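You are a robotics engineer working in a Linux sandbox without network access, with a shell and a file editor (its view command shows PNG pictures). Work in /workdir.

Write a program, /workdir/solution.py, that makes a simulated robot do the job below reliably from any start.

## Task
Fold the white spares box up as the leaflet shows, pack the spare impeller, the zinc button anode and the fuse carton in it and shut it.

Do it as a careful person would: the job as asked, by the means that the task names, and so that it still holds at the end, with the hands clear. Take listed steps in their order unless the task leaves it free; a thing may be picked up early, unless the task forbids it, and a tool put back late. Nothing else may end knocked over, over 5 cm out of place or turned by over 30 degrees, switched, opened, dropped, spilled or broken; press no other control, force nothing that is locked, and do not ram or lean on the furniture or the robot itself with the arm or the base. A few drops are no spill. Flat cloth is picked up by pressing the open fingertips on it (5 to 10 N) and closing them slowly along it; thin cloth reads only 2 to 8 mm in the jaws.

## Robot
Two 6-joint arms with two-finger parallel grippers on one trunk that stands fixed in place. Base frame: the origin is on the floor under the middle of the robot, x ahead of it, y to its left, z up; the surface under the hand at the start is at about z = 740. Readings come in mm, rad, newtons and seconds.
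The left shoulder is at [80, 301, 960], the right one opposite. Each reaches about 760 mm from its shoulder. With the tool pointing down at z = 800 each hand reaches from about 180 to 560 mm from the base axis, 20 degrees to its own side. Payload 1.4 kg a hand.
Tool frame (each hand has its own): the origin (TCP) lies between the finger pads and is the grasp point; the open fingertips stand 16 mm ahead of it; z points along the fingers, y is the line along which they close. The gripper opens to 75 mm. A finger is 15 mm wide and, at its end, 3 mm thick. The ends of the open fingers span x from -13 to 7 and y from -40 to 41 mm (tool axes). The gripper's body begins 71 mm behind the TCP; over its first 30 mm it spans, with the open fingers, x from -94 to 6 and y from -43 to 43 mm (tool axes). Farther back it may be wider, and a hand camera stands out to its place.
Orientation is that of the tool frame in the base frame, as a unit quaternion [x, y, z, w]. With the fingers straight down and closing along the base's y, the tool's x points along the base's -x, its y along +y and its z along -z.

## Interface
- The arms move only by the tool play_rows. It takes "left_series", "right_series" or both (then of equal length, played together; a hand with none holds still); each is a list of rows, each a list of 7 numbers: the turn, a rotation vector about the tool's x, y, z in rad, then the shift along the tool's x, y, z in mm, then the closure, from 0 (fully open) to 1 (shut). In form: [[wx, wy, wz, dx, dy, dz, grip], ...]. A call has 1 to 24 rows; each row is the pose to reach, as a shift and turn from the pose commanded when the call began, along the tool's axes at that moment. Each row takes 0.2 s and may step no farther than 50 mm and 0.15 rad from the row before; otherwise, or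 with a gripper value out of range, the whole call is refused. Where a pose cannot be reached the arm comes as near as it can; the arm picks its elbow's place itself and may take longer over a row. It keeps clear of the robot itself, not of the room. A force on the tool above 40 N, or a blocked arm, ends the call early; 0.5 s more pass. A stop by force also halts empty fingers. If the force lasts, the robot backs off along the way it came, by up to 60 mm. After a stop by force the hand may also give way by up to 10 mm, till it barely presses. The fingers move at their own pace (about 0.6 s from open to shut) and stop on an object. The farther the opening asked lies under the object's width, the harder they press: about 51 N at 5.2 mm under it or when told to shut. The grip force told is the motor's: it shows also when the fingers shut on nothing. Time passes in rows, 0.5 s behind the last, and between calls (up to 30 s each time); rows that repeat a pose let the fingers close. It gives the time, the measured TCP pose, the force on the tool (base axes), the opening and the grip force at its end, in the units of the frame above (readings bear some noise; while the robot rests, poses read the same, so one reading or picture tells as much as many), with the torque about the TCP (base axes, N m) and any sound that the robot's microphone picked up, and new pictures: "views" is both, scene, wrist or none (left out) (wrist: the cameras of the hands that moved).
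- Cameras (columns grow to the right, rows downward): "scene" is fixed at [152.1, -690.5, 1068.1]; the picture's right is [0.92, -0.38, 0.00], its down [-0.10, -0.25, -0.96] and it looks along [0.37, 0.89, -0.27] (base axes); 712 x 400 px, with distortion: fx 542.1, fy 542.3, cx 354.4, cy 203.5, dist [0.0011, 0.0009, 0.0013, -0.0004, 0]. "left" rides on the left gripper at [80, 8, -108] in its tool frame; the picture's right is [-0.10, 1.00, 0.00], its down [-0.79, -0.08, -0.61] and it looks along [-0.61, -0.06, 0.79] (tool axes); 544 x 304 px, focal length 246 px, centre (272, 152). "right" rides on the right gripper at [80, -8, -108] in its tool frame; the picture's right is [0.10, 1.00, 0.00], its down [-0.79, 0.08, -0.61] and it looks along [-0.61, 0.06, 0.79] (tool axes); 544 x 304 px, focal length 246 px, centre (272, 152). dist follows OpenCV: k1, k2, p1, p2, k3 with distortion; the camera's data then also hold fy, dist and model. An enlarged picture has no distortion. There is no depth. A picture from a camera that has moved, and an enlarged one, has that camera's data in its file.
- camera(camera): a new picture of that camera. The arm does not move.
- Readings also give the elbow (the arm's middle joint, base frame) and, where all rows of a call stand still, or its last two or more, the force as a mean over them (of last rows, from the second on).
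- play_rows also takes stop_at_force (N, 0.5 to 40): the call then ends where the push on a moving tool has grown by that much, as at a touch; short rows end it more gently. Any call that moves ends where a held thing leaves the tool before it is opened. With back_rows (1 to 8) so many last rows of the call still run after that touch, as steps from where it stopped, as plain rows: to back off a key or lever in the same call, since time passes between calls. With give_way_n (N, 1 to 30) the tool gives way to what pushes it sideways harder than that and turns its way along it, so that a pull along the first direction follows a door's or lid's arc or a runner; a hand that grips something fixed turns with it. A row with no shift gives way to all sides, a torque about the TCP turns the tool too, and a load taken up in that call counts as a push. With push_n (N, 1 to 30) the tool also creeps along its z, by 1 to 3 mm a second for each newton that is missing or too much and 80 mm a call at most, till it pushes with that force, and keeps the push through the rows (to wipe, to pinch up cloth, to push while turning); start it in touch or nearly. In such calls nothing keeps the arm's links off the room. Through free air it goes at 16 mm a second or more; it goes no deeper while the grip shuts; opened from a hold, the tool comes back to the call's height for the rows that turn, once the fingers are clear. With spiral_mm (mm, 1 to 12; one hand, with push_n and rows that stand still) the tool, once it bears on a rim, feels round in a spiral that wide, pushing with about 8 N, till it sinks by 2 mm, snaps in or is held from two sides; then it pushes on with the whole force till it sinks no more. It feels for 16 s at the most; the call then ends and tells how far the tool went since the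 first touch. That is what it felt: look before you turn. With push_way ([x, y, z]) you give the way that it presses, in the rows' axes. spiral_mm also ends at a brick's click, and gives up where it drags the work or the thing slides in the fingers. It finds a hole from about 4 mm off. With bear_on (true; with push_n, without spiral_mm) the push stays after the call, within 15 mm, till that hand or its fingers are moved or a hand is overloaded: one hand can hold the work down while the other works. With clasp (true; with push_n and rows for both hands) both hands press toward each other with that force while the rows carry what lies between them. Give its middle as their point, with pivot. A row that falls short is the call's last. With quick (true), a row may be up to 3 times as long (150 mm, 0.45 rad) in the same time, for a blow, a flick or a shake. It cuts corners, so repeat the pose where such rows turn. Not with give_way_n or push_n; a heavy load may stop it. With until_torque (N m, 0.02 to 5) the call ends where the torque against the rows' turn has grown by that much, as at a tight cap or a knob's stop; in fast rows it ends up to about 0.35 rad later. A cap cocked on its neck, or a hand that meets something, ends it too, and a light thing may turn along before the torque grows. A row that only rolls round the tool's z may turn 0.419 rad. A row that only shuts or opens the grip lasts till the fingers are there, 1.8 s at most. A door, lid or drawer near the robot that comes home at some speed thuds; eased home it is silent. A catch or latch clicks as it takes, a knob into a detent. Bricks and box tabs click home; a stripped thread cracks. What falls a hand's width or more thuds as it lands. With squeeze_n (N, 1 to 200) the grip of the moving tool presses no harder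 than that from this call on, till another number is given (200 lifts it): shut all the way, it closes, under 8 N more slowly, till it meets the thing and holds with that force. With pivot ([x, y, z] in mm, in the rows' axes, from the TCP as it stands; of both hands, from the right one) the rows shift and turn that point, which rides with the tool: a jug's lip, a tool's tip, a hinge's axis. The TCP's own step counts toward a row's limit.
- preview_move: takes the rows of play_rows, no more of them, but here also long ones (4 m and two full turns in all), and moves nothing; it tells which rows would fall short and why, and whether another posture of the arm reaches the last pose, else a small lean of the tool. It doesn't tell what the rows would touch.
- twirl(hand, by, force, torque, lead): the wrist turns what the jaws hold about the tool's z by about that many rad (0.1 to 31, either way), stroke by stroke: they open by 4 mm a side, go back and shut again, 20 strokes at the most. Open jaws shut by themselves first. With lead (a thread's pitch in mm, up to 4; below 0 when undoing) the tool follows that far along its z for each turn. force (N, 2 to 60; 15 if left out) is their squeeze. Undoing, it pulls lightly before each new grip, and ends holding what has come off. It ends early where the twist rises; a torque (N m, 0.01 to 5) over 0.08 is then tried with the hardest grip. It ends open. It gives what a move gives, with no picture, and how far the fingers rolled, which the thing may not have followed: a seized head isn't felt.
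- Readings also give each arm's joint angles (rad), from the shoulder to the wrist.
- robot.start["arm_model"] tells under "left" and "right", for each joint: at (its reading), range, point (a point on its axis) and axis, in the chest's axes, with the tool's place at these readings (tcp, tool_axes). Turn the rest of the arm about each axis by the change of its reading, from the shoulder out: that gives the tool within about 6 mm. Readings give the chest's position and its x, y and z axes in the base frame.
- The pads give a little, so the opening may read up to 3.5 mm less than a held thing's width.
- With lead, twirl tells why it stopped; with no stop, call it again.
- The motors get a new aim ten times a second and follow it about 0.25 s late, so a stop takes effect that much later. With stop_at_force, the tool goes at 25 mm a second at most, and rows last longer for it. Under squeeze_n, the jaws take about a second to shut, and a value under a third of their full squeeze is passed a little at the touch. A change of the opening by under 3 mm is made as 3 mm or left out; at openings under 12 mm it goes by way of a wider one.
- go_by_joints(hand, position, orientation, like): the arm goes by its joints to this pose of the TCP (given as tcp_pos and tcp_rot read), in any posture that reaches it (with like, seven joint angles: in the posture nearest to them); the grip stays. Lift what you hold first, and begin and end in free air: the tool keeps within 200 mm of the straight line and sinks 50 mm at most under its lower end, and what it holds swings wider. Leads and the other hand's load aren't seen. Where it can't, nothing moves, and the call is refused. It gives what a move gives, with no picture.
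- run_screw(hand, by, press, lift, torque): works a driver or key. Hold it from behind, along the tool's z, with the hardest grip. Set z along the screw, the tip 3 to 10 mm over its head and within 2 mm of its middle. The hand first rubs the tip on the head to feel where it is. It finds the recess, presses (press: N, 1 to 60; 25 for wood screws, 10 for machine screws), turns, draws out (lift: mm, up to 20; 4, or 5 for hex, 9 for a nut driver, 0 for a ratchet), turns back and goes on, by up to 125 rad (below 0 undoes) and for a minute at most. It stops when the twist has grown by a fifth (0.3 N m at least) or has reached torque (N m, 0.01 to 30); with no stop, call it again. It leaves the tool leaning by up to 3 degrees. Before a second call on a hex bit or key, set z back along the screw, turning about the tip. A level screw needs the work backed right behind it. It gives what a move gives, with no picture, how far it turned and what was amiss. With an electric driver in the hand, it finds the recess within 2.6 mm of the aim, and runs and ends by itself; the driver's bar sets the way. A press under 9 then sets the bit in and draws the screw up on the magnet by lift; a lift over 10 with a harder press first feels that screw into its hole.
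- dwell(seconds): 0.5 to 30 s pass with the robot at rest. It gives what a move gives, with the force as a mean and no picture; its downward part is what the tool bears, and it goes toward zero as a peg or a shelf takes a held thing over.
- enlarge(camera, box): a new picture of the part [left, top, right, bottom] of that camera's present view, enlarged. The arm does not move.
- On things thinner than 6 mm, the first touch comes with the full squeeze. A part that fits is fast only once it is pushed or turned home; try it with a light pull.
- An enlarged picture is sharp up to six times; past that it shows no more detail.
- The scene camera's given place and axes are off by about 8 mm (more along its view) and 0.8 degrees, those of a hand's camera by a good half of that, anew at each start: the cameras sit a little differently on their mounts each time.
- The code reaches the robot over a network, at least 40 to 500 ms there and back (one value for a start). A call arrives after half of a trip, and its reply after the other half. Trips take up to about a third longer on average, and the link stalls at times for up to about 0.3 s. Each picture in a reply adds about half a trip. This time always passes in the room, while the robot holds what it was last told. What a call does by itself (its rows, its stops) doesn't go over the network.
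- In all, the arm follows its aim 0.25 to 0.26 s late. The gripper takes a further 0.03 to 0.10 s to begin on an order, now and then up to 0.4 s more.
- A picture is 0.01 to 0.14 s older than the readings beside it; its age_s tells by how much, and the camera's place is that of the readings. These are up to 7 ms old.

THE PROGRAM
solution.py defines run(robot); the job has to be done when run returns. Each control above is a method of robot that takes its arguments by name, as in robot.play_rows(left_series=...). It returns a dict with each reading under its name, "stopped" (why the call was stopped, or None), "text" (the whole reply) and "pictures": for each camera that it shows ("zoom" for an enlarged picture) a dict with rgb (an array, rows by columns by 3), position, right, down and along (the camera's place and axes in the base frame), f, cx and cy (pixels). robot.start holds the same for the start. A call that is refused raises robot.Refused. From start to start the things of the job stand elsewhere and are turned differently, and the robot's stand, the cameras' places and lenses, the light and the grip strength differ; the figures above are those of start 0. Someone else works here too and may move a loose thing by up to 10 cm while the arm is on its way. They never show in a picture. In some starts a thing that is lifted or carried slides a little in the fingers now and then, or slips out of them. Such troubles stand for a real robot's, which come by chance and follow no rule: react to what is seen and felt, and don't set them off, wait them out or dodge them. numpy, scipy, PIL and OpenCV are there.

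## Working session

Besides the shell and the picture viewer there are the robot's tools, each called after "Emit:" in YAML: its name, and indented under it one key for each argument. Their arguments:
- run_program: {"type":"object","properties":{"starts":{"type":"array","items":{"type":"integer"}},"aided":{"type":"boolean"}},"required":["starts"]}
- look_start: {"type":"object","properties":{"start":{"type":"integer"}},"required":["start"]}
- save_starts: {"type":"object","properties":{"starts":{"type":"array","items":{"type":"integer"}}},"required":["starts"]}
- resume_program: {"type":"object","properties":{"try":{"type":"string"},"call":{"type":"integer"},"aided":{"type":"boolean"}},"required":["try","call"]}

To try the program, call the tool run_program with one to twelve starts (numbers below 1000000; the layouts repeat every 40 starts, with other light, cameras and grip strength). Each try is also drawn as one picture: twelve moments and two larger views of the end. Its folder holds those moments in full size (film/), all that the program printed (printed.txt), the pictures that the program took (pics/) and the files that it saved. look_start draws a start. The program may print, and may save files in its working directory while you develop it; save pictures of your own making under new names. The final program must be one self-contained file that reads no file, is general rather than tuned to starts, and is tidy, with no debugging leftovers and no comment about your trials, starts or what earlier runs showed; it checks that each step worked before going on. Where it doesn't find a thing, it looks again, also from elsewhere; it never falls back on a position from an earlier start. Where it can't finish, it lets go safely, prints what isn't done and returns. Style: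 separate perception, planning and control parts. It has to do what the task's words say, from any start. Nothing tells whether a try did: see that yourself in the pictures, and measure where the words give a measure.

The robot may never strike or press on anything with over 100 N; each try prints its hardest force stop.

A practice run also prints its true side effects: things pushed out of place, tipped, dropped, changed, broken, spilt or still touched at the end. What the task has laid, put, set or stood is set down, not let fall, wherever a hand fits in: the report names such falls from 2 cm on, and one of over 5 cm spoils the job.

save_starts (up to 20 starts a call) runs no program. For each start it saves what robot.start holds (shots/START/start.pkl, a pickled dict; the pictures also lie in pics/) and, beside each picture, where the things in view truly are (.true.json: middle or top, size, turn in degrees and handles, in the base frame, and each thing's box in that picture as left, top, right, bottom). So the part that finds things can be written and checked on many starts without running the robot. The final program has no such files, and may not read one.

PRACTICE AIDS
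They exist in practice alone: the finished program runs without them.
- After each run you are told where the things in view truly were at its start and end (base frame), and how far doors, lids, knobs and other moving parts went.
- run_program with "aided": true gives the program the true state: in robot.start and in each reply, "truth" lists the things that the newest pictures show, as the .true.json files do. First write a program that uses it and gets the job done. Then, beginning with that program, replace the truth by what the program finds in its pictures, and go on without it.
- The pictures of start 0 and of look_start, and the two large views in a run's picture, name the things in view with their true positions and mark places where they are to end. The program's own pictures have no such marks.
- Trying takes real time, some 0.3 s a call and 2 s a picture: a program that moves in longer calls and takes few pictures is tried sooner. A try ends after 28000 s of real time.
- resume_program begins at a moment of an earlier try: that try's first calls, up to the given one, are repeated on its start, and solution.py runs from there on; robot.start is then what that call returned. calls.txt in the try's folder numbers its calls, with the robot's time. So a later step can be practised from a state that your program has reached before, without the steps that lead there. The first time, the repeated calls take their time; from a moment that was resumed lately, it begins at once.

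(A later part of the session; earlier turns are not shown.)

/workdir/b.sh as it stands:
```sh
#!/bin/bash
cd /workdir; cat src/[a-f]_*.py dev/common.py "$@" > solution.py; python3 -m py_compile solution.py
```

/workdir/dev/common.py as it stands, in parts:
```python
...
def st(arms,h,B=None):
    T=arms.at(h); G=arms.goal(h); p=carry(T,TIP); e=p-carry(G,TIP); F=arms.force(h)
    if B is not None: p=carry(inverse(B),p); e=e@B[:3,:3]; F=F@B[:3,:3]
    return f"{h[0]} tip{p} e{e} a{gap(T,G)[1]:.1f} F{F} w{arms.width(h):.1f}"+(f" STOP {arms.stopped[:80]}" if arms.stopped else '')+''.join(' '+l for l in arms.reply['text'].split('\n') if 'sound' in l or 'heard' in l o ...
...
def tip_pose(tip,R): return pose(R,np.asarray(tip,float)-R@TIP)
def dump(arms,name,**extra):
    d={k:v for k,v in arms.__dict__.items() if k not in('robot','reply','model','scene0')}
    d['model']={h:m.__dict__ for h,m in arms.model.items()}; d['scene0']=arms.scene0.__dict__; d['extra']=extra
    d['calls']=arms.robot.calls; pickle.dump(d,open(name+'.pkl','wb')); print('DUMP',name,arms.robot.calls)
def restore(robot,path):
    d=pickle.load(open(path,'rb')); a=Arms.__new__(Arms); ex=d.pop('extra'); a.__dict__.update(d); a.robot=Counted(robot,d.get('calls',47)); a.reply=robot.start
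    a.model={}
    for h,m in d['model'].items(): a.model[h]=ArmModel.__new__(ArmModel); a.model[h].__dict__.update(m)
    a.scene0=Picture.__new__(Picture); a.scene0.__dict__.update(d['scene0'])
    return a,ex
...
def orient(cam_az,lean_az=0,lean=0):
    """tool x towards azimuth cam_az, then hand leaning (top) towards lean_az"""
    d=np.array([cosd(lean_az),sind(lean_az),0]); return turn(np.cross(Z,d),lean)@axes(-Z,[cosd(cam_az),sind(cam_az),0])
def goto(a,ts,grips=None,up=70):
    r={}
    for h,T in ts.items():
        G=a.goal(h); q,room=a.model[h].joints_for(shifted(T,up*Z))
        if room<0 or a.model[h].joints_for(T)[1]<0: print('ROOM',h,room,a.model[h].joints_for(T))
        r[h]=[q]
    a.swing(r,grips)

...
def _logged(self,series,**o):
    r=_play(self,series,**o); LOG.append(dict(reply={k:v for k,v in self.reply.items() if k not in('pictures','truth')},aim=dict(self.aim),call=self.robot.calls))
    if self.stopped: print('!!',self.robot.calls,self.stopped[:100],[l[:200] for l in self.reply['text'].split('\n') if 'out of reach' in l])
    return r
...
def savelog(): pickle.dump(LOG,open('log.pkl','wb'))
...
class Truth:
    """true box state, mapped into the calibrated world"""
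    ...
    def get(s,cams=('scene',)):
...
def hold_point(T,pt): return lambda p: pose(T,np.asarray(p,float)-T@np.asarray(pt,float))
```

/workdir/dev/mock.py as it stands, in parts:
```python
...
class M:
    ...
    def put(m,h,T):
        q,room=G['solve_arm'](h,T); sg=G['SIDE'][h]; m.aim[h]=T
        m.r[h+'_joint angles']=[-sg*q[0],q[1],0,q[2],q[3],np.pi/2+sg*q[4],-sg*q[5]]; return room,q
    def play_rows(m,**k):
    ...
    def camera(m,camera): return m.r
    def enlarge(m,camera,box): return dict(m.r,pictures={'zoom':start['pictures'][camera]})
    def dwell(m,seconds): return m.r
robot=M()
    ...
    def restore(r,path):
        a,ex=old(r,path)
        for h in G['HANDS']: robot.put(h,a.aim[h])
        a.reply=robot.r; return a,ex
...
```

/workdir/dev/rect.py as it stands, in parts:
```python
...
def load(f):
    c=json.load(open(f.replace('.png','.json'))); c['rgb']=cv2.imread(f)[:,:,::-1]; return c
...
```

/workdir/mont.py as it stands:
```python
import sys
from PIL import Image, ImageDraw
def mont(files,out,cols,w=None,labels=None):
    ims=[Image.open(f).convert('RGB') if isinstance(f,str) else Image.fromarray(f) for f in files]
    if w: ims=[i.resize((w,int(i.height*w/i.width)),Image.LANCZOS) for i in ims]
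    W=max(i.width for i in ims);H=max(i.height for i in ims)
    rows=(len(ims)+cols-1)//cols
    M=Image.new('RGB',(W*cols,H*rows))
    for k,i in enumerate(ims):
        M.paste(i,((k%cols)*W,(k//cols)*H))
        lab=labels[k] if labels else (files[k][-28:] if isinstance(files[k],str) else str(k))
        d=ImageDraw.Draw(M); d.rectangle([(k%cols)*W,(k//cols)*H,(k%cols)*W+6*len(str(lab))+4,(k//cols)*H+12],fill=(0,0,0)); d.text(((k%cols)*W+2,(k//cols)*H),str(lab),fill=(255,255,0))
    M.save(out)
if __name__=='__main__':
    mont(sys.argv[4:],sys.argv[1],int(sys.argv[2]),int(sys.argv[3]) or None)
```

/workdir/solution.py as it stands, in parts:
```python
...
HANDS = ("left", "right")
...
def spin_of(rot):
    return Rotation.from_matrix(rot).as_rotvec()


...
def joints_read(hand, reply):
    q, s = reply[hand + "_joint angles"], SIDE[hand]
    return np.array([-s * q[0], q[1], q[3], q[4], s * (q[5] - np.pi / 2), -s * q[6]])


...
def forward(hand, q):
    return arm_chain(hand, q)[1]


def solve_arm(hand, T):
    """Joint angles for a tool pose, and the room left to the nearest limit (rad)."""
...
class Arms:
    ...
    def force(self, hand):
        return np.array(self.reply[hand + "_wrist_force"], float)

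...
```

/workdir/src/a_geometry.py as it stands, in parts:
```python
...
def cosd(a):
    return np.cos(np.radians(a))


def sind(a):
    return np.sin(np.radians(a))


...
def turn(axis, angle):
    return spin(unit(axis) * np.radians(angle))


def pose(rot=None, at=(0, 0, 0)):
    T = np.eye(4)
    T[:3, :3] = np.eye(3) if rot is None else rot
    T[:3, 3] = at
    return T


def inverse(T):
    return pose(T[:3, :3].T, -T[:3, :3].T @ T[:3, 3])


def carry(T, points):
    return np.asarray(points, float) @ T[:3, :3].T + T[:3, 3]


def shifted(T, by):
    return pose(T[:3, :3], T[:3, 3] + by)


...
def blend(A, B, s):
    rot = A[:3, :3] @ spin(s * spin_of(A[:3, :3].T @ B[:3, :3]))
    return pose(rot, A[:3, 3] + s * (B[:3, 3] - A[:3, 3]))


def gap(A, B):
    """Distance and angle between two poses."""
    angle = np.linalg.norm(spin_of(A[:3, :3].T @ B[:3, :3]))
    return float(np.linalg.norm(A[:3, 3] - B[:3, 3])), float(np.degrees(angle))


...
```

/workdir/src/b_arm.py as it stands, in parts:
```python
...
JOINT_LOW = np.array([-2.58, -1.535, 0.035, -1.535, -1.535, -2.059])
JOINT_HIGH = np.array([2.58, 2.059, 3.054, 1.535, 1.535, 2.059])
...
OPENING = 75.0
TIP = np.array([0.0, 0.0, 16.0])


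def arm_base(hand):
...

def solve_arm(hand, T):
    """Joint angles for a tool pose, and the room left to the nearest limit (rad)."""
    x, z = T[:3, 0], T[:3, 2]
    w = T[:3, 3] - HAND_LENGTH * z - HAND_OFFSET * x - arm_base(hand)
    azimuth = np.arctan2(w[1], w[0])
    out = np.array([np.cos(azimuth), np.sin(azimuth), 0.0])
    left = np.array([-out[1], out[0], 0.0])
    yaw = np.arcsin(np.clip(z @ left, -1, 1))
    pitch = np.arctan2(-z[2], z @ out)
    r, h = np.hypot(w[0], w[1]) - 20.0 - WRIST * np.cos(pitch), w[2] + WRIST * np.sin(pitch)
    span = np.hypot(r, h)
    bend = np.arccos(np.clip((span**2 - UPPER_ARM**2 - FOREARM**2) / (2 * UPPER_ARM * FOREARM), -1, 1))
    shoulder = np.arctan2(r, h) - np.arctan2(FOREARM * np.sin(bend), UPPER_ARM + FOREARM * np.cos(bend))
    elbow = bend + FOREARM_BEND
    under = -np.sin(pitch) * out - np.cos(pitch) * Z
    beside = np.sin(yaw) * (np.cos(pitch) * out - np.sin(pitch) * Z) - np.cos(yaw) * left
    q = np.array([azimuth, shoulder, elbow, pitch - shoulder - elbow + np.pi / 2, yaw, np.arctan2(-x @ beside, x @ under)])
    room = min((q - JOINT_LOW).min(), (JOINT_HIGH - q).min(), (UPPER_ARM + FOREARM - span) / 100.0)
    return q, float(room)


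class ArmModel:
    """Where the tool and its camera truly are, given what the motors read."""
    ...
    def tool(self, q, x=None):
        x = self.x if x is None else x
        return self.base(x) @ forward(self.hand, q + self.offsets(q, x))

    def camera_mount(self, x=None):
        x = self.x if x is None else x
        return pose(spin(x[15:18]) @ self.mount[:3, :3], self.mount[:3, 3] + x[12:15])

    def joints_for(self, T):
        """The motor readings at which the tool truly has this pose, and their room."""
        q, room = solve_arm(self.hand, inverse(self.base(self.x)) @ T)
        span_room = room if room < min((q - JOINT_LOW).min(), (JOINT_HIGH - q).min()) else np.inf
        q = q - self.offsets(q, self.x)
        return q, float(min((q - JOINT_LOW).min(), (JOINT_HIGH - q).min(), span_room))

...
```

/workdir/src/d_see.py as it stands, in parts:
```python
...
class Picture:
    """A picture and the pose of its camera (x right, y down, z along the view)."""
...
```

Emit:
resume_program:
  try: "007_start35"
  call: 47
  aided: true

```text
start 35: the program ran to its end; ended at 175 s after 74 calls; force stops 0; side effects: spares box back is still touched; picture: runs/011_start35/film.png
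truly, at the start (base frame, mm): white spares box middle [354.0, 55.0, 741.0], turned -178.0 degrees; spare impeller middle [314.0, 360.0, 751.0], turned 137.0 degrees; white spares box inside top [354.0, 53.0, 743.0], turned -178.0 degrees; zinc button anode middle [408.0, 293.0, 750.0], turned 128.0 degrees; fuse carton middle [422.0, -425.0, 750.0], turned 141.0 degrees; white spares box right back ear middle [234.0, -52.0, 741.0], turned to 0.0 degrees (shut 90.0, open 0.0); white spares box right lid wing middle [248.0, -153.0, 741.0], turned to 0.0 degrees (shut 90.0, open 0.0); white spares box back wall middle [357.0, -48.0, 741.0], turned to -0.0 degrees (shut 90.0, open 0.0); white spares box lid middle [361.0, -146.0, 741.0], turned to 0.0 degrees (shut 90.0, open 0.0); white spares box right side middle [231.0, 51.0, 741.0], turned to -0.0 degrees (shut 90.0, open 0.0); white spares box inner wall middle [348.0, 217.0, 741.0], turned to -0.0 degrees (shut 90.0, open 0.0); white spares box wall top middle [349.0, 188.0, 741.0], turned to -0.0 degrees (shut 90.0, open 0.0); white spares box front wall middle [350.0, 158.0, 741.0], turned to -0.0 degrees (shut 90.0, open 0.0); white spares box right front ear middle [227.0, 153.0, 741.0], turned to -0.0 degrees (shut 90.0, open 0.0); white spares box lid flap middle [364.0, -240.0, 741.0], turned to 0.0 degrees (shut 90.0, open 0.0); white spares box left back ear middle [480.0, -43.0, 741.0], turned to 0.0 degrees (shut 90.0, open 0.0)
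truly, at the end (base frame, mm): white spares box middle [356.0, 63.0, 742.0], turned -176.0 degrees; spare impeller middle [314.0, 360.0, 751.0], turned 137.0 degrees; white spares box inside top [356.0, 61.0, 743.0], turned -176.0 degrees; zinc button anode middle [408.0, 293.0, 750.0], turned 128.0 degrees; fuse carton middle [422.0, -425.0, 750.0], turned 141.0 degrees; white spares box back wall middle [362.0, -41.0, 741.0], turned to 0.0 degrees (shut 90.0, open 0.0); white spares box lid middle [368.0, -138.0, 741.0], turned to 0.0 degrees (shut 90.0, open 0.0); white spares box left side middle [479.0, 70.0, 742.0], turned to 1.3 degrees (shut 90.0, open 0.0); white spares box left front ear middle [472.0, 173.0, 742.0], turned to -0.0 degrees (shut 90.0, open 0.0); white spares box right back ear middle [239.0, -47.0, 742.0], turned to 1.0 degrees (shut 90.0, open 0.0); white spares box left back ear middle [485.0, -32.0, 743.0], turned to 0.9 degrees (shut 90.0, open 0.0); white spares box right lid wing middle [256.0, -149.0, 742.0], turned to 0.1 degrees (shut 90.0, open 0.0); white spares box left lid wing middle [480.0, -135.0, 742.0], turned to 0.1 degrees (shut 90.0, open 0.0); white spares box right side middle [233.0, 55.0, 742.0], turned to 0.0 degrees (shut 90.0, open 0.0); white spares box lid flap middle [374.0, -232.0, 742.0], turned to -0.0 degrees (shut 90.0, open 0.0); white spares box front wall middle [349.0, 166.0, 742.0], turned to -0.1 degrees (shut 90.0, open 0.0)
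truly, parts that move: white spares box right back ear turns from 90 (shut) to 0 (open) degrees: 0 at the start, 0 to 2.2 on the way, 1 at the end; white spares box right lid wing turns from 90 (shut) to 0 (open) degrees: 0 at the start, 0 to 0.1 on the way, 0.1 at the end; white spares box back wall turns from 90 (shut) to 0 (open) degrees: -0 at the start, -0 to 2.3 on the way, 0 at the end; white spares box lid turns from 90 (shut) to 0 (open) degrees: 0 at the start, 0 to 0 on the way, 0 at the end; white spares box right side turns from 90 (shut) to 0 (open) degrees: -0 at the start, -0 to -0 on the way, 0 at the end; white spares box inner wall turns from 90 (shut) to 0 (open) degrees: -0 at the start, -0 to -0 on the way, -0 at the end; white spares box wall top turns from 90 (shut) to 0 (open) degrees: -0 at the start, -0 to -0 on the way, 0 at the end; white spares box front wall turns from 90 (shut) to 0 (open) degrees: -0 at the start, -0.4 to -0 on the way, -0.1 at the end
r tip[-2.3 96.9  4.2] e[-2.5 -3.3 15.3] a1.2 F[ 4.3  4.6 12.4] w0.0
pad [ 1. -0.  0.]
down [-157.8  -39.8    1.6] [0.1 0.2 1.7] [357 45 -178.5 t0] 
(45, -2) [-155.2  -37.8    3.9] [-2.8 -0.8  0.9] [357 45 -178.5 t0] 
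(33, -2) [-146.4  -37.5    4.9] [-2.6  0.6  2.4] [357 45 -178.6 t0] 
10 [-128.9  -42.9    3.2] [-1.1  0.7 -0.4] [357 45 -178.6 t0] 
20 [-125.5  -42.5   11.7] [-1.5 -0.5 -1.4] [357 45 -178.6 t0] 
35 [-119.3  -42.9   24.4] [-1.   0.4  0. ] [357 45 -178.6 t0] 
50 [-110.2  -42.9   35.4] [-4.3  0.5 -0.7] [357 45 -178.5 t0] 
off [-147.2  -39.4   61.9] [ 4.5 -1.8  0.2] [358 45 -178.6 t0] 
pad out [ 1.  -0.  -0.2]
down [-157.8  -40.3    1.1] [ 4.6 -0.8  1.9] [358 45 -178.6 t0] 
(45, -2) [-150.1  -39.4   -0.3] [-2.7  0.3  0.2] [358 45 -178.6 t0] 
(33, -2) [-146.7  -39.8   -0.3] [-6.8  1.8  0.5] [358 46 -178.6 t0] 
10 [-145.4  -41.6    7.1] [-6.3  0.1 -1.8] [357 46 -178.1 t2] back=2 backE+=2 backE-=2 side-=2
20 [-134.9  -43.1   14.8] [-2.9  1.1 -1.1] [356 47 -177.6 t0] 
35 [-121.4  -43.    27.4] [-1.7  1.2 -0.2] [356 47 -177.6 t0] 
50 [-110.6  -43.8   36.9] [-2.8 -0.   0.4] [356 47 -177.6 t0] 
off [-148.8  -40.    65.6] [ 5.4 -1.9 -0.2] [356 47 -177.6 t0] 
outer [ 1.  -0.  -0.2]
down [-158.9  -40.5    1.8] [ 4.6 -1.5  1.4] [357 47 -177.7 t0] 
(45, -2) [-151.1  -40.5   -0.2] [-3.8  0.8  0.9] [357 47 -177.7 t0] 
(33, -2) [-146.9  -41.1    0.1] [-5.   0.  -0.3] [357 48 -177.7 t0] 
10 [-135.   -45.9    5.2] [-1.9  0.1 -0.6] [356 48 -177.2 t0] backE+=1 backE-=1 side-=1
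20 [-127.6  -45.    13.1] [-1.3  0.2  0.3] [356 48 -177.2 t0] backE+=1 backE-=1 side-=1
35 [-123.5  -44.    27.5] [-1.4  0.4 -0.1] [356 48 -177.2 t0] backE+=1 backE-=1 side-=1
50 [-112.   -46.    37.7] [-2.2  0.1 -0.1] [356 48 -177.2 t0] backE+=1 side-=1
off [-150.5  -40.7   67. ] [ 6.3 -0.6 -0.3] [356 48 -177.2 t0] backE+=1 side-=1
```

View /workdir/start0/pics/000_scene.png

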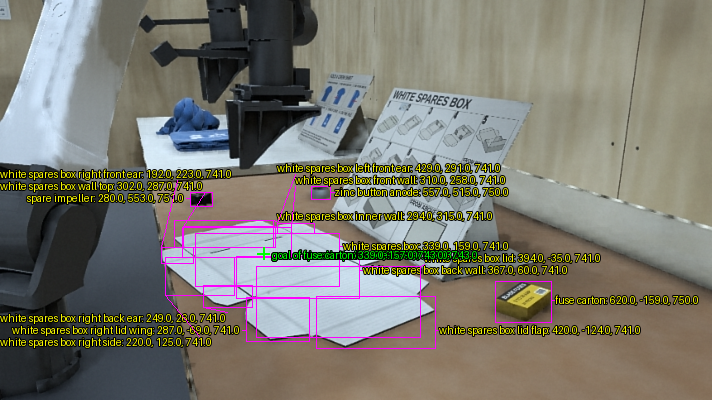

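```bash
cd /workdir && ls runs/011_start35 runs/011_start35/pics | tail -60 | tr '\n' ' '; cd runs/011_start35/pics; python3 /workdir/mont.py /tmp/m.png 2 1400 $(ls *zoom.png *left.png | sort | tail -6)
```

```text
081_scene.json 081_scene.png 083_scene.json 083_scene.png 085_scene.json 085_scene.png 086_zoom.json 086_zoom.png 087_left.json 087_left.png 089_scene.json 089_scene.png 091_scene.json 091_scene.png 093_scene.json 093_scene.png 094_scene.json 094_scene.png 099_scene.json 099_scene.png 101_scene.json 101_scene.png 103_scene.json 103_scene.png 105_scene.json 105_scene.png 107_scene.json 107_scene.png 108_zoom.json 108_zoom.png 109_left.json 109_left.png 111_scene.json 111_scene.png 113_scene.json 113_scene.png 115_scene.json 115_scene.png 116_scene.json 116_scene.png 122_scene.json 122_scene.png 124_scene.json 124_scene.png 126_scene.json 126_scene.png 128_scene.json 128_scene.png 130_scene.json 130_scene.png 131_zoom.json 131_zoom.png 132_left.json 132_left.png 134_scene.json 134_scene.png 136_scene.json 136_scene.png 138_scene.json 138_scene.png 
```

View /tmp/m.png

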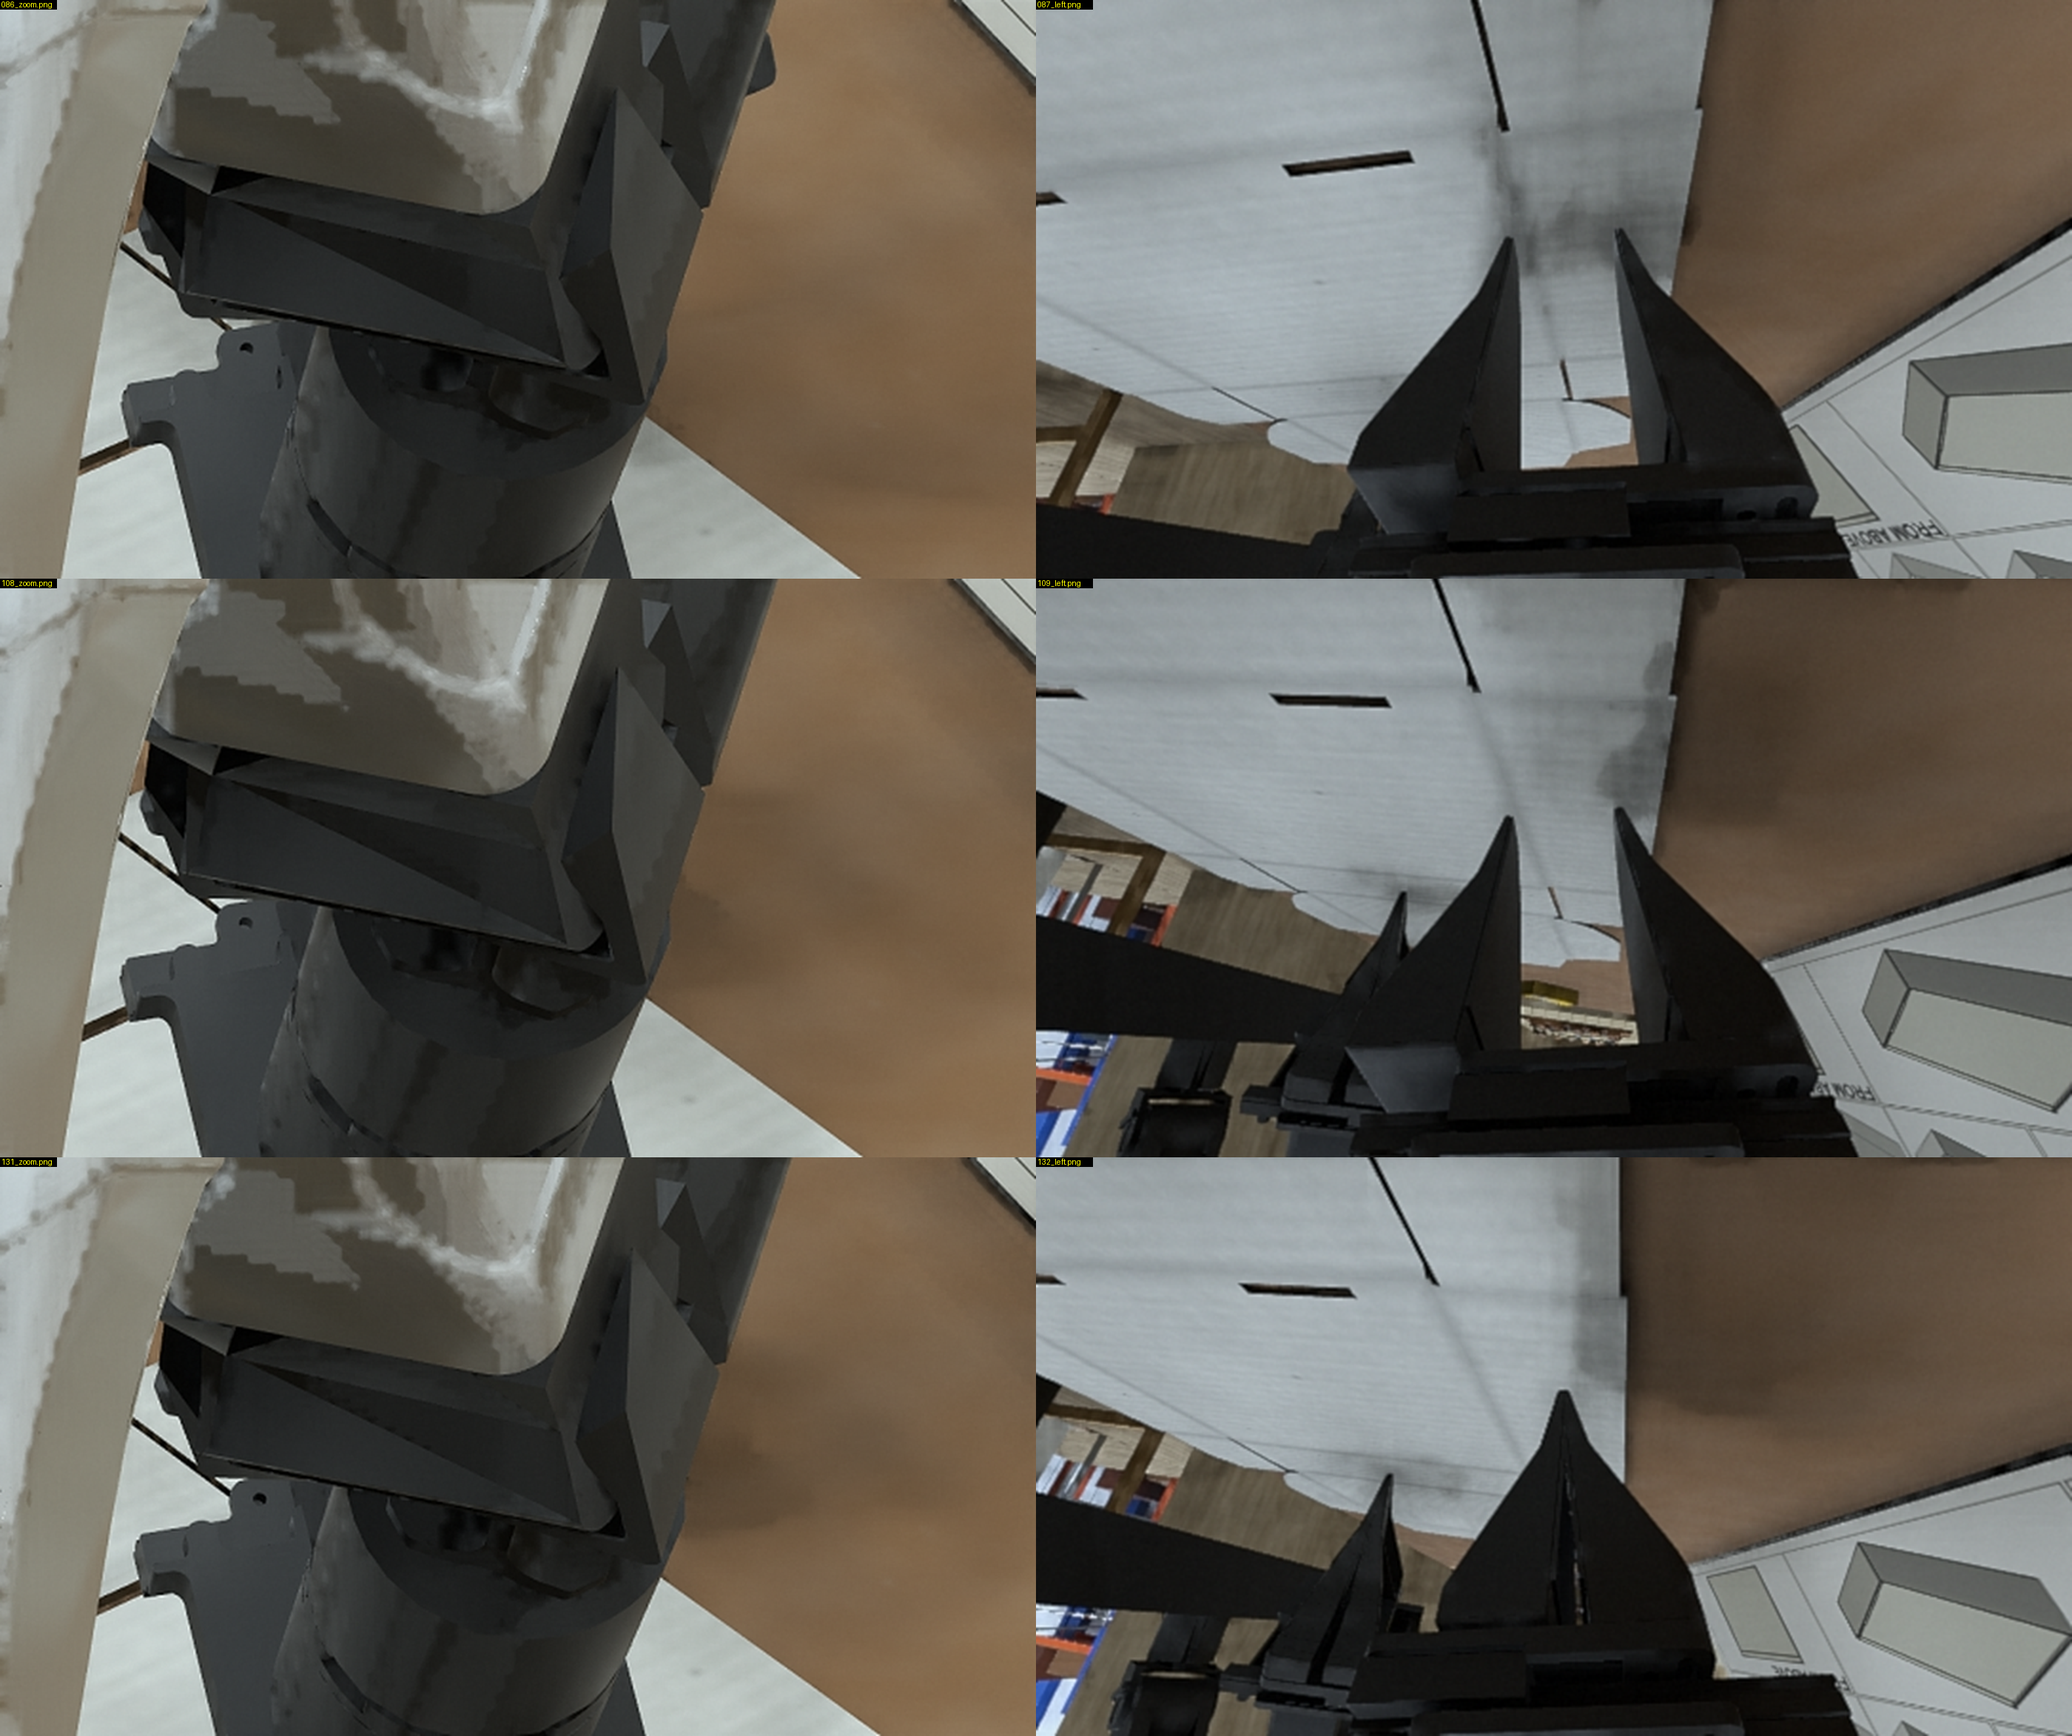

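```bash
cd /workdir && cat > dev/stiff.py <<'E'
import sys,pickle,numpy as np
G={'__name__':'sol'}; exec(open('/workdir/solution.py').read(),G); globals().update(G)
def jac(h,q):
    T=forward(h,q); J=[]
    for e in np.eye(6):
        U=forward(h,q+1e-5*e); J.append(np.r_[(U[:3,3]-T[:3,3])/1000,spin_of(U[:3,:3]@T[:3,:3].T)]/1e-5)
    return np.array(J).T
np.set_printoptions(precision=2)
for f in sys.argv[1:]:
  L=pickle.load(open(f,'rb'))
  for l in L:
    for h in HANDS:
        r=l['reply']; q=joints_read(h,r); qc=solve_arm(h,l['aim'][h])[0]
        tau=jac(h,q).T@np.r_[r[h+'_wrist_force'],r[h+'_moment']]
        if h=='left' or l is L[3] or l is L[4] or l is L[-1]: print(l['call'],h[0],np.degrees(q-qc),tau)
E
python3 dev/stiff.py runs/011_start35/log.pkl
```

```text
49 l [-0.06  0.29 -0.06 -0.23 -0.22 -0.  ] [ 0.05 -0.15 -0.1   0.04 -0.   -0.03]
50 l [-0.06  0.29 -0.06 -0.23 -0.22 -0.  ] [-0.21  0.11 -0.11 -0.2  -0.09 -0.05]
51 l [-0.06  0.29 -0.06 -0.23 -0.22 -0.  ] [-0.11  0.07  0.11  0.01 -0.09 -0.04]
52 l [-0.06  0.29 -0.06 -0.23 -0.22 -0.  ] [-0.2  -0.05 -0.23 -0.17 -0.14 -0.02]
52 r [-0.03 -3.05 -0.32  2.09  0.22  0.46] [-0.31 -3.2  -0.18  0.51  0.19  0.15]
54 l [-0.06 -0.73  0.35  0.18  0.11 -0.38] [-0.06  0.72  1.73  1.34  0.01 -0.28]
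54 r [-0.14 -2.99 -0.38  1.98  0.39  0.46] [ 0.06 -3.71 -0.98  0.1   0.37  0.15]
55 l [-0.03 -0.59  0.08  0.09  0.1  -0.01] [-0.01 -0.18  0.23  0.33  0.01 -0.05]
56 l [-0.03 -0.66  0.17  0.07  0.22 -0.01] [ 0.15 -0.21 -0.35 -0.22  0.06  0.05]
57 l [ 0.   -0.69  0.12 -0.06  0.21  0.02] [ 0.05 -0.4  -0.07  0.12  0.04 -0.03]
58 l [ 0.04 -0.46  0.16 -0.13  0.09  0.06] [ 0.17 -0.19 -0.11 -0.01  0.08  0.01]
59 l [-0.07 -0.97  0.03  0.48  0.21  0.07] [-0.12 -0.71 -0.35  0.03 -0.06 -0.01]
61 l [ 0.45 -0.45 -0.96 -1.46  0.25  0.63] [ 0.95 -0.85 -1.03 -0.57  0.33  0.14]
63 l [ 0.45 -0.51 -0.92 -2.09  0.67  0.72] [ 0.33 -1.63 -1.61 -0.75  0.13  0.14]
65 l [ 0.14  0.5  -0.28 -0.14  0.51  0.29] [-0.06 -0.11 -0.42 -0.34  0.    0.06]
67 l [ 0.04  0.34  0.14 -0.48  0.49  0.26] [ 0.46  0.35 -0.13 -0.29  0.24  0.13]
71 l [ 0.12  0.43 -0.12 -0.12  0.43  0.24] [ 0.05 -0.2  -0.41 -0.28  0.01  0.04]
73 l [ 0.17  0.31 -0.1  -0.08  0.35  0.31] [ 0.72 -0.39 -1.32 -0.99  0.29  0.2 ]
75 l [-0.21 -0.26  0.42 -0.32  0.16 -0.17] [-0.15  0.5   1.42  1.1  -0.01 -0.21]
78 l [-0.2  -0.45  0.16 -0.19  0.42 -0.29] [-0.75  0.3   1.12  1.08 -0.19 -0.22]
79 l [-0.18 -0.3  -0.32  0.14  0.48 -0.32] [ 0.17 -0.61 -0.38 -0.06  0.01  0.02]
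80 l [-0.2  -0.16 -0.44  0.29  0.48 -0.35] [ 0.08 -0.11 -0.29 -0.26  0.05  0.04]
81 l [-0.19 -0.77  0.28  0.    0.48 -0.28] [-0.59  0.05  1.05  1.13 -0.22 -0.24]
83 l [ 0.11  0.03 -0.8  -1.08  0.44  0.26] [ 0.51 -0.64 -0.95 -0.65  0.14  0.09]
85 l [ 0.51  0.08 -0.77 -2.74  0.51  0.7 ] [ 0.63 -1.59 -2.5  -1.64  0.11  0.32]
87 l [ 0.48  0.26 -0.46 -3.12  0.91  0.66] [ 1.33 -0.31 -1.59 -1.39  0.39  0.24]
89 l [ 0.35  0.5  -0.64 -1.24  0.79  0.66] [ 0.14 -0.14 -0.85 -0.79  0.13  0.18]
93 l [ 0.05  0.36 -0.4  -0.14  0.74  0.08] [-0.18 -0.29 -0.66 -0.51 -0.06  0.12]
95 l [ 0.08  0.41 -0.29  0.08  0.74  0.07] [ 0.57 -0.59 -0.96 -0.61  0.2   0.13]
97 l [-0.25 -0.46  0.34 -0.31  0.49 -0.35] [-0.27  0.82  1.64  1.33  0.02 -0.25]
100 l [-0.35 -0.75  0.81 -0.65  0.44 -0.35] [-0.61  0.95  1.92  1.76 -0.1  -0.38]
101 l [-0.33 -0.65  0.4  -0.4   0.44 -0.33] [-0.35 -0.04  0.51  0.67 -0.15 -0.15]
102 l [-0.37 -0.6   0.76 -0.43  0.44 -0.33] [-1.11  0.78  1.26  1.02 -0.29 -0.23]
103 l [-0.31 -0.73  1.11 -0.84  0.43 -0.28] [-0.3   0.48  0.69  0.53 -0.04 -0.06]
104 l [-0.3  -0.87  0.56 -0.07  0.44 -0.27] [-0.31  0.31  1.14  1.18 -0.05 -0.23]
106 l [ 0.07 -0.19 -0.29 -1.39  0.4   0.28] [ 0.49 -1.18 -1.42 -0.89  0.1   0.14]
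108 l [ 0.45  0.   -0.75 -2.37  0.48  0.58] [ 1.07 -0.77 -1.46 -1.08  0.23  0.19]
110 l [ 0.39  0.46 -0.18 -0.86  0.59  0.5 ] [ 0.35 -0.15 -0.53 -0.5   0.21  0.13]
112 l [ 0.08  0.43  0.21 -0.48  0.59  0.1 ] [ 0.2  -0.37 -0.49 -0.3   0.07  0.06]
116 l [ 0.06  0.32 -0.13 -0.5   0.6   0.12] [ 0.14 -0.23 -0.47 -0.37  0.04  0.08]
118 l [ 0.23  0.21  0.17 -0.1   0.5   0.32] [ 0.43 -0.29 -0.65 -0.49  0.13  0.08]
120 l [-0.32 -0.73  0.74 -0.51  0.56 -0.36] [-1.06  0.96  1.69  1.45 -0.22 -0.3 ]
120 r [-0.14 -2.65 -0.61  1.18  1.14  0.46] [-0.1  -3.33 -0.78  0.11  0.28  0.07]
```

```bash
cd /workdir
python3 - <<'E'
import re
s=open('src/b_arm.py').read()
s=s.replace('''TIP = np.array([0.0, 0.0, 16.0])
''','''TIP = np.array([0.0, 0.0, 16.0])
STIFFNESS = np.array([80.0, 80.0, 80.0, 10.0, 10.0, 10.0]) * 1000.0  # N mm / rad
''')
s=s.replace('''def solve_arm(hand, T):''','''def tip_jacobian(hand, q):
    """How far the fingertip moves for each joint's turn (mm / rad)."""
    tip = carry(forward(hand, q), TIP)
    return np.column_stack([(carry(forward(hand, q + 1e-5 * e), TIP) - tip) / 1e-5 for e in np.eye(6)])


def solve_arm(hand, T):''')
open('src/b_arm.py','w').write(s)
E
cat > src/f_control.py <<'E'
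# =============================================================================
# Control
# =============================================================================

SHUT, OPEN = 1.0, 0.0
NO_PUSH = np.zeros(3)
DRAG = np.radians([0.2, 0.45, 0.35, 0.3, 0.3, 0.3])  # how far friction leaves each joint behind


def closure(width):
    return float(np.clip(1 - width / OPENING, 0, 1))


class Aim:
    """What a hand is to do: its true pose, the force its tip exerts, and its closure."""

    def __init__(self, T, push=NO_PUSH, grip=None):
        self.T, self.push, self.grip = T, np.asarray(push, float), grip


class Arms:
    """Moves the hands to true poses, and keeps track of what the motors were told."""

    def __init__(self, robot):
        self.robot, self.reply = robot, robot.start
        self.model = {h: ArmModel(h, robot.start) for h in HANDS}
        self.told = {h: self.joints(h) for h in HANDS}
        self.wanted = {h: self.joints(h) for h in HANDS}
        self.push = {h: NO_PUSH for h in HANDS}
        self.grip = {h: closure(self.width(h)) for h in HANDS}
        self.trim = {h: np.zeros(6) for h in HANDS}
        self.lead = {h: np.zeros(6) for h in HANDS}
        self.scene_fix = np.eye(4)
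        self.stopped = None

    def joints(self, hand):
        return joints_read(hand, self.reply)

    def width(self, hand):
        return self.reply[hand + "_grip_width"]

    def at(self, hand):
        """The true pose of the tool."""
        return self.model[hand].tool(self.joints(hand))

    def goal(self, hand):
        """The true pose that the tool is to have."""
        return self.model[hand].tool(self.wanted[hand])

    def felt(self, hand):
        """The force that the fingertip exerts, from how far the soft joints have given way."""
        give = self.told[hand] - self.trim[hand] - self.joints(hand)
        spring = tip_jacobian(hand, self.joints(hand)).T / STIFFNESS[:, None]
        return np.linalg.lstsq(spring / DRAG[:, None], give / DRAG, rcond=None)[0]

    def orders(self, hand, rows):
        """Motor angles for rows of (joints, push, closure), allowing for the joints' give and friction."""
        lead, before, out = self.lead[hand], self.wanted[hand], []
        for q, push, _ in rows:
            lead, before = np.clip(lead + 4 * (q - before), -DRAG, DRAG), q
            give = tip_jacobian(hand, q).T @ push / STIFFNESS if push.any() else 0.0
            out.append((np.clip(q + self.trim[hand] + lead + give, JOINT_LOW + 0.004, JOINT_HIGH - 0.004), lead))
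        return out

    def play(self, series, **options):
        """Play {hand: [(joints, push, closure)]}; False if it ended short."""
        length = max(map(len, series.values()))
        series = {h: rows + rows[-1:] * (length - len(rows)) for h, rows in series.items()}
        size = -(-length // -(-length // 24))
        for first in range(0, length, size):
            part = {h: rows[first:first + size] for h, rows in series.items()}
            orders, arguments = {h: self.orders(h, rows) for h, rows in part.items()}, {}
            for hand, rows in part.items():
                back = inverse(forward(hand, self.told[hand]))
                steps = [(back @ forward(hand, q), row[2]) for (q, _), row in zip(orders[hand], rows)]
                arguments[hand + "_series"] = [[*map(float, spin_of(D[:3, :3])), *map(float, D[:3, 3]), float(grip)]
                                               for D, grip in steps]
            self.reply = self.robot.play_rows(**arguments, **options)
            self.stopped = self.reply["stopped"]
            short = [h for h in part if f"{h} hand out of reach" in self.reply["text"]]
            for hand, rows in part.items():
                self.told[hand], self.lead[hand] = orders[hand][-1]
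                self.wanted[hand], self.push[hand], self.grip[hand] = rows[-1]
                if self.stopped or hand in short:
                    self.told[hand] = self.wanted[hand] = self.joints(hand)
                    self.push[hand], self.lead[hand] = NO_PUSH, np.zeros(6)
            if self.stopped or short:
                self.stopped = self.stopped or "out of reach"
                return False
        return True

    def line(self, hand, aims, step):
        """Rows along straight lines through the aims (plain poses mean no push)."""
        here, push, grip, rows = self.goal(hand), self.push[hand], self.grip[hand], []
        for aim in aims:
            aim = aim if isinstance(aim, Aim) else Aim(aim)
            grip = grip if aim.grip is None else aim.grip
            distance, angle = gap(here, aim.T)
            change = np.linalg.norm(aim.push - push)
            count = int(max(1, np.ceil(distance / step + change / 3), np.ceil(angle / min(6.0, 2 + step / 2) + change / 3)))
            for s in np.arange(1, count + 1) / count:
                rows.append((self.model[hand].joints_for(blend(here, aim.T, s))[0], push + s * (aim.push - push), grip))
            here, push = aim.T, aim.push
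        return rows

    def move(self, ways, step=30.0, **options):
        return self.play({h: self.line(h, w, step) for h, w in ways.items()}, **options)

    def swing(self, routes, grips=None):
        """Go through lists of joint angles, straight in the joints."""
        series = {}
        for hand, route in routes.items():
            grip = (grips or {}).get(hand, self.grip[hand])
            here, series[hand] = self.wanted[hand], []
            for q in route:
                count = 1
                while True:
                    way = [here + (q - here) * k / count for k in range(count + 1)]
                    poses = [forward(hand, k) for k in way]
                    if all(d < 38 and a < 6.5 for d, a in map(gap, poses, poses[1:])):
                        break
                    count += 1 + count // 5
                series[hand] += [(k, NO_PUSH, grip) for k in way[1:]]
                here = q
        return self.play(series)

    def settle(self, *hands, within=1.0, tries=3):
        """Trim the orders until the tools in free air truly are where they should be."""
        for _ in range(tries):
            off = [h for h in hands if gap(self.at(h), self.goal(h))[0] > within]
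            if not off:
                return
            for hand in off:
                self.trim[hand] = np.clip(self.trim[hand] + 0.9 * (self.wanted[hand] - self.joints(hand)), -0.03, 0.03)
            self.play({h: [(self.wanted[h], self.push[h], self.grip[h])] * 2 for h in off})

    def picture(self, camera, box=None):
        """A new picture, with the camera's true pose."""
        if box is None:
            picture = Picture(self.robot.camera(camera=camera)["pictures"][camera])
        else:
            picture = Picture(self.robot.enlarge(camera=camera, box=[int(b) for b in box])["pictures"]["zoom"])
        if camera == "scene":
            picture.pose = self.scene_fix @ picture.pose
        else:
            picture.joints = self.joints(camera)
            picture.pose = self.at(camera) @ self.model[camera].camera_mount()
        return picture

E
python3 - <<'E'
s=open('/workdir/dev/common.py').read()
s=s.replace("F=arms.force(h)","F=arms.felt(h)")
s=s.replace("    a.model={}\n","    if 'aim' in d:\n        a.told={h:solve_arm(h,a.aim[h])[0] for h in HANDS}; a.wanted=dict(a.told); a.push={h:NO_PUSH for h in HANDS}; a.trim={h:np.zeros(6) for h in HANDS}; a.lead=dict(a.trim); del a.aim\n    a.model={}\n")
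s=s.replace("aim=dict(self.aim),call","told=dict(self.told),wanted=dict(self.wanted),lead=dict(self.lead),trim=dict(self.trim),push=dict(self.push),call")
open('/workdir/dev/common.py','w').write(s)
s=open('/workdir/dev/mock.py').read()
s=s.replace("robot.put(h,a.aim[h])","robot.put(h,G['forward'](h,a.told[h]))")
open('/workdir/dev/mock.py','w').write(s)
E
cat > dev/e3.py <<'E'
def run(robot):
    a,ex=restore(robot,'/workdir/runs/007_start35/cal.pkl'); B=ex['B']; t=Truth(a,B)
    H=tip_pose(carry(B,[-45,45,3]),orient(-110,-100,35))
    goto(a,{'right':H},{h:SHUT for h in HANDS})
    a.move({'right':[shifted(H,8*Z)]}); print(st(a,'right',B)); a.settle('right'); print(st(a,'right',B))
    a.move({'right':[H,Aim(H,-14*Z)]},step=5); print(st(a,'right',B))
    for name,R,grip,pt,push,top in(('pad out',turn(Y,12)@orient(90,90,30),closure(30),[0,15,16],5,35),):
        B=t.get().B; print(name,R[:,1])
        pt=np.array(pt,float); pt[1]*=np.sign(R[0,1]); pt[0]=6
        f=hold_point(R,pt)
        def P(r,ang,y=-40): return f(carry(B,[-96.5-r*cosd(ang),y,0.5+r*sind(ang)]))
        def F(ang,n,k): return B[:3,:3]@(n*np.array([cosd(ang),0,-sind(ang)])+k*np.array([sind(ang),0,cosd(ang)]))
        def rep(s): print(s,carry(inverse(B)@a.at('left'),pt),a.felt('left')@B[:3,:3],t.get(('left','scene')))
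        goto(a,{'left':P(62,0)},{'left':grip},up=30)
        a.move({'left':[shifted(P(60,0),8*Z)]}); rep('over'); a.settle('left')
        a.move({'left':[Aim(P(60,0),-1.5*Z)]},step=4); rep('down')
        a.move({'left':[Aim(P(53,0),-1.5*Z+F(0,1,0)),Aim(P(53,0),F(0,push,-.5))]},step=4); rep('push')
        a.move({'left':[Aim(P(53,k),F(k,push,1.0)) for k in range(7,top+1,7)]},step=8); rep(top)
        a.picture('left')
        a.move({'left':[P(53,top),P(68,top)]},step=8); rep('off')
        a.robot.dwell(seconds=5); rep('5s')
    dump(a,'s',B=B,W=t.W,ang=t.ang)
    savelog()
E
./b.sh dev/e3.py && python3 dev/mock.py 35 | cut -c1-150
```

```text
r tip[-41.1  45.3   6.5] e[ 3.7  0.2 -4.4] a0.6 F[-0. -0. -0.] w0.0
r tip[-44.5  45.1  10.5] e[ 0.4  0.  -0.4] a0.1 F[-0.2 -1.1 -1.8] w0.0
r tip[  2.8  93.8 -46.8] e[ 47.6  48.7 -49.7] a14.3 F[ 0.1 -0.8 -2.2] w0.0
pad out [ 1.  -0.  -0.2]
over [-152.9  -38.6    3.7] [-0.  0. -0.] [354 41 -178.8 t0] 
down [-153.8  -42.5   -5.5] [ 0.1  0.7 -1.3] [354 41 -178.8 t0] 
push [-109.   -42.9    0.4] [ 0.3  0.7 -1.3] [354 41 -178.8 t0] 
35 [-98.5 -46.3  27.1] [ 0.4  0.7 -1.3] [354 41 -178.8 t0] 
off [-154.8  -42.4   41.9] [ 0.1  0.7 -1.3] [354 41 -178.8 t0] 
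5s [-154.8  -42.4   41.9] [ 0.1  0.7 -1.3] [354 41 -178.8 t0] 
DUMP s 75
```

Emit:
resume_program:
  try: "007_start35"
  call: 47
  aided: true

```text
start 35: the program ran to its end; ended at 140 s after 30 calls; force stops 0; side effects: spares box is still touched; picture: runs/012_start35/film.png
truly, at the start (base frame, mm): white spares box middle [354.0, 55.0, 741.0], turned -178.0 degrees; spare impeller middle [314.0, 360.0, 751.0], turned 137.0 degrees; white spares box inside top [354.0, 53.0, 743.0], turned -178.0 degrees; zinc button anode middle [408.0, 293.0, 750.0], turned 128.0 degrees; fuse carton middle [422.0, -425.0, 750.0], turned 141.0 degrees; white spares box right back ear middle [234.0, -52.0, 741.0], turned to 0.0 degrees (shut 90.0, open 0.0); white spares box right lid wing middle [248.0, -153.0, 741.0], turned to 0.0 degrees (shut 90.0, open 0.0); white spares box back wall middle [357.0, -48.0, 741.0], turned to -0.0 degrees (shut 90.0, open 0.0); white spares box lid middle [361.0, -146.0, 741.0], turned to 0.0 degrees (shut 90.0, open 0.0); white spares box right side middle [231.0, 51.0, 741.0], turned to -0.0 degrees (shut 90.0, open 0.0); white spares box inner wall middle [348.0, 217.0, 741.0], turned to -0.0 degrees (shut 90.0, open 0.0); white spares box wall top middle [349.0, 188.0, 741.0], turned to -0.0 degrees (shut 90.0, open 0.0); white spares box front wall middle [350.0, 158.0, 741.0], turned to -0.0 degrees (shut 90.0, open 0.0); white spares box right front ear middle [227.0, 153.0, 741.0], turned to -0.0 degrees (shut 90.0, open 0.0); white spares box lid flap middle [364.0, -240.0, 741.0], turned to 0.0 degrees (shut 90.0, open 0.0); white spares box left back ear middle [480.0, -43.0, 741.0], turned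 to 0.0 degrees (shut 90.0, open 0.0)
truly, at the end (base frame, mm): white spares box middle [353.0, 55.0, 741.0], turned -178.0 degrees; spare impeller middle [314.0, 360.0, 751.0], turned 137.0 degrees; white spares box inside top [353.0, 53.0, 743.0], turned -178.0 degrees; zinc button anode middle [408.0, 293.0, 750.0], turned 128.0 degrees; fuse carton middle [422.0, -425.0, 750.0], turned 141.0 degrees; white spares box back wall middle [357.0, -48.0, 741.0], turned to 0.1 degrees (shut 90.0, open 0.0); white spares box left side middle [476.0, 59.0, 742.0], turned to 0.1 degrees (shut 90.0, open 0.0); white spares box left front ear middle [472.0, 162.0, 742.0], turned to -0.0 degrees (shut 90.0, open 0.0); white spares box left back ear middle [480.0, -43.0, 742.0], turned to 0.1 degrees (shut 90.0, open 0.0); white spares box lid middle [361.0, -146.0, 742.0], turned to -0.1 degrees (shut 90.0, open 0.0); white spares box front wall middle [349.0, 158.0, 742.0], turned to -0.0 degrees (shut 90.0, open 0.0); white spares box left lid wing middle [473.0, -145.0, 742.0], turned to 0.0 degrees (shut 90.0, open 0.0); white spares box right back ear middle [234.0, -52.0, 742.0], turned to 0.0 degrees (shut 90.0, open 0.0); white spares box right side middle [230.0, 50.0, 742.0], turned to 0.0 degrees (shut 90.0, open 0.0); white spares box wall top middle [348.0, 188.0, 742.0], turned to -0.0 degrees (shut 90.0, open 0.0); white spares box inner wall middle [347.0, 217.0, 742.0], turned to -0.0 degrees (shut 90.0, open 0.0)
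truly, parts that move: white spares box right back ear turns from 90 (shut) to 0 (open) degrees: 0 at the start, 0 to 0 on the way, 0 at the end; white spares box right lid wing turns from 90 (shut) to 0 (open) degrees: 0 at the start, 0 to 0 on the way, -0 at the end; white spares box back wall turns from 90 (shut) to 0 (open) degrees: -0 at the start, -0 to 0.1 on the way, 0.1 at the end; white spares box lid turns from 90 (shut) to 0 (open) degrees: 0 at the start, -0.1 to 0 on the way, -0.1 at the end; white spares box right side turns from 90 (shut) to 0 (open) degrees: -0 at the start, -0 to -0 on the way, 0 at the end; white spares box inner wall turns from 90 (shut) to 0 (open) degrees: -0 at the start, -0 to -0 on the way, -0 at the end; white spares box wall top turns from 90 (shut) to 0 (open) degrees: -0 at the start, -0 to -0 on the way, -0 at the end; white spares box front wall turns from 90 (shut) to 0 (open) degrees: -0 at the start, -0 to -0 on the way, -0 at the end
r tip[-44.   44.4  10.6] e[ 0.8 -0.7 -0.3] a0.3 F[-0.1 -0.8 -1.2] w0.0
r tip[-44.3  45.5  10.3] e[ 0.5  0.4 -0.6] a0.3 F[-0.1 -1.  -1.7] w0.0
r tip[-42.2  48.1   2.5] e[ 2.7  2.9 -0.4] a0.9 F[ -0.7  -2.1 -17.1] w0.0
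pad out [ 1.  -0.  -0.2]
over [-153.5  -38.5    7. ] [ 0.2  0.  -0.3] [354 41 -178.7 t0] 
down [-154.6  -42.3   -1.3] [-0.1  1.2 -3. ] [354 41 -178.7 t0] 
push [-145.3  -41.2    0.9] [ 4.3  0.9 -1.2] [354 41 -178.7 t0] 
35 [-99.2 -49.5  22.4] [ 0.3  1.3 -1.7] [353 41 -178.6 t0] 
off [-153.6  -42.    41.6] [ 0.2  0.4 -0.8] [353 41 -178.6 t0] 
5s [-153.6  -42.    41.6] [ 0.2  0.4 -0.8] [353 41 -178.6 t0] 
DUMP s 77
```

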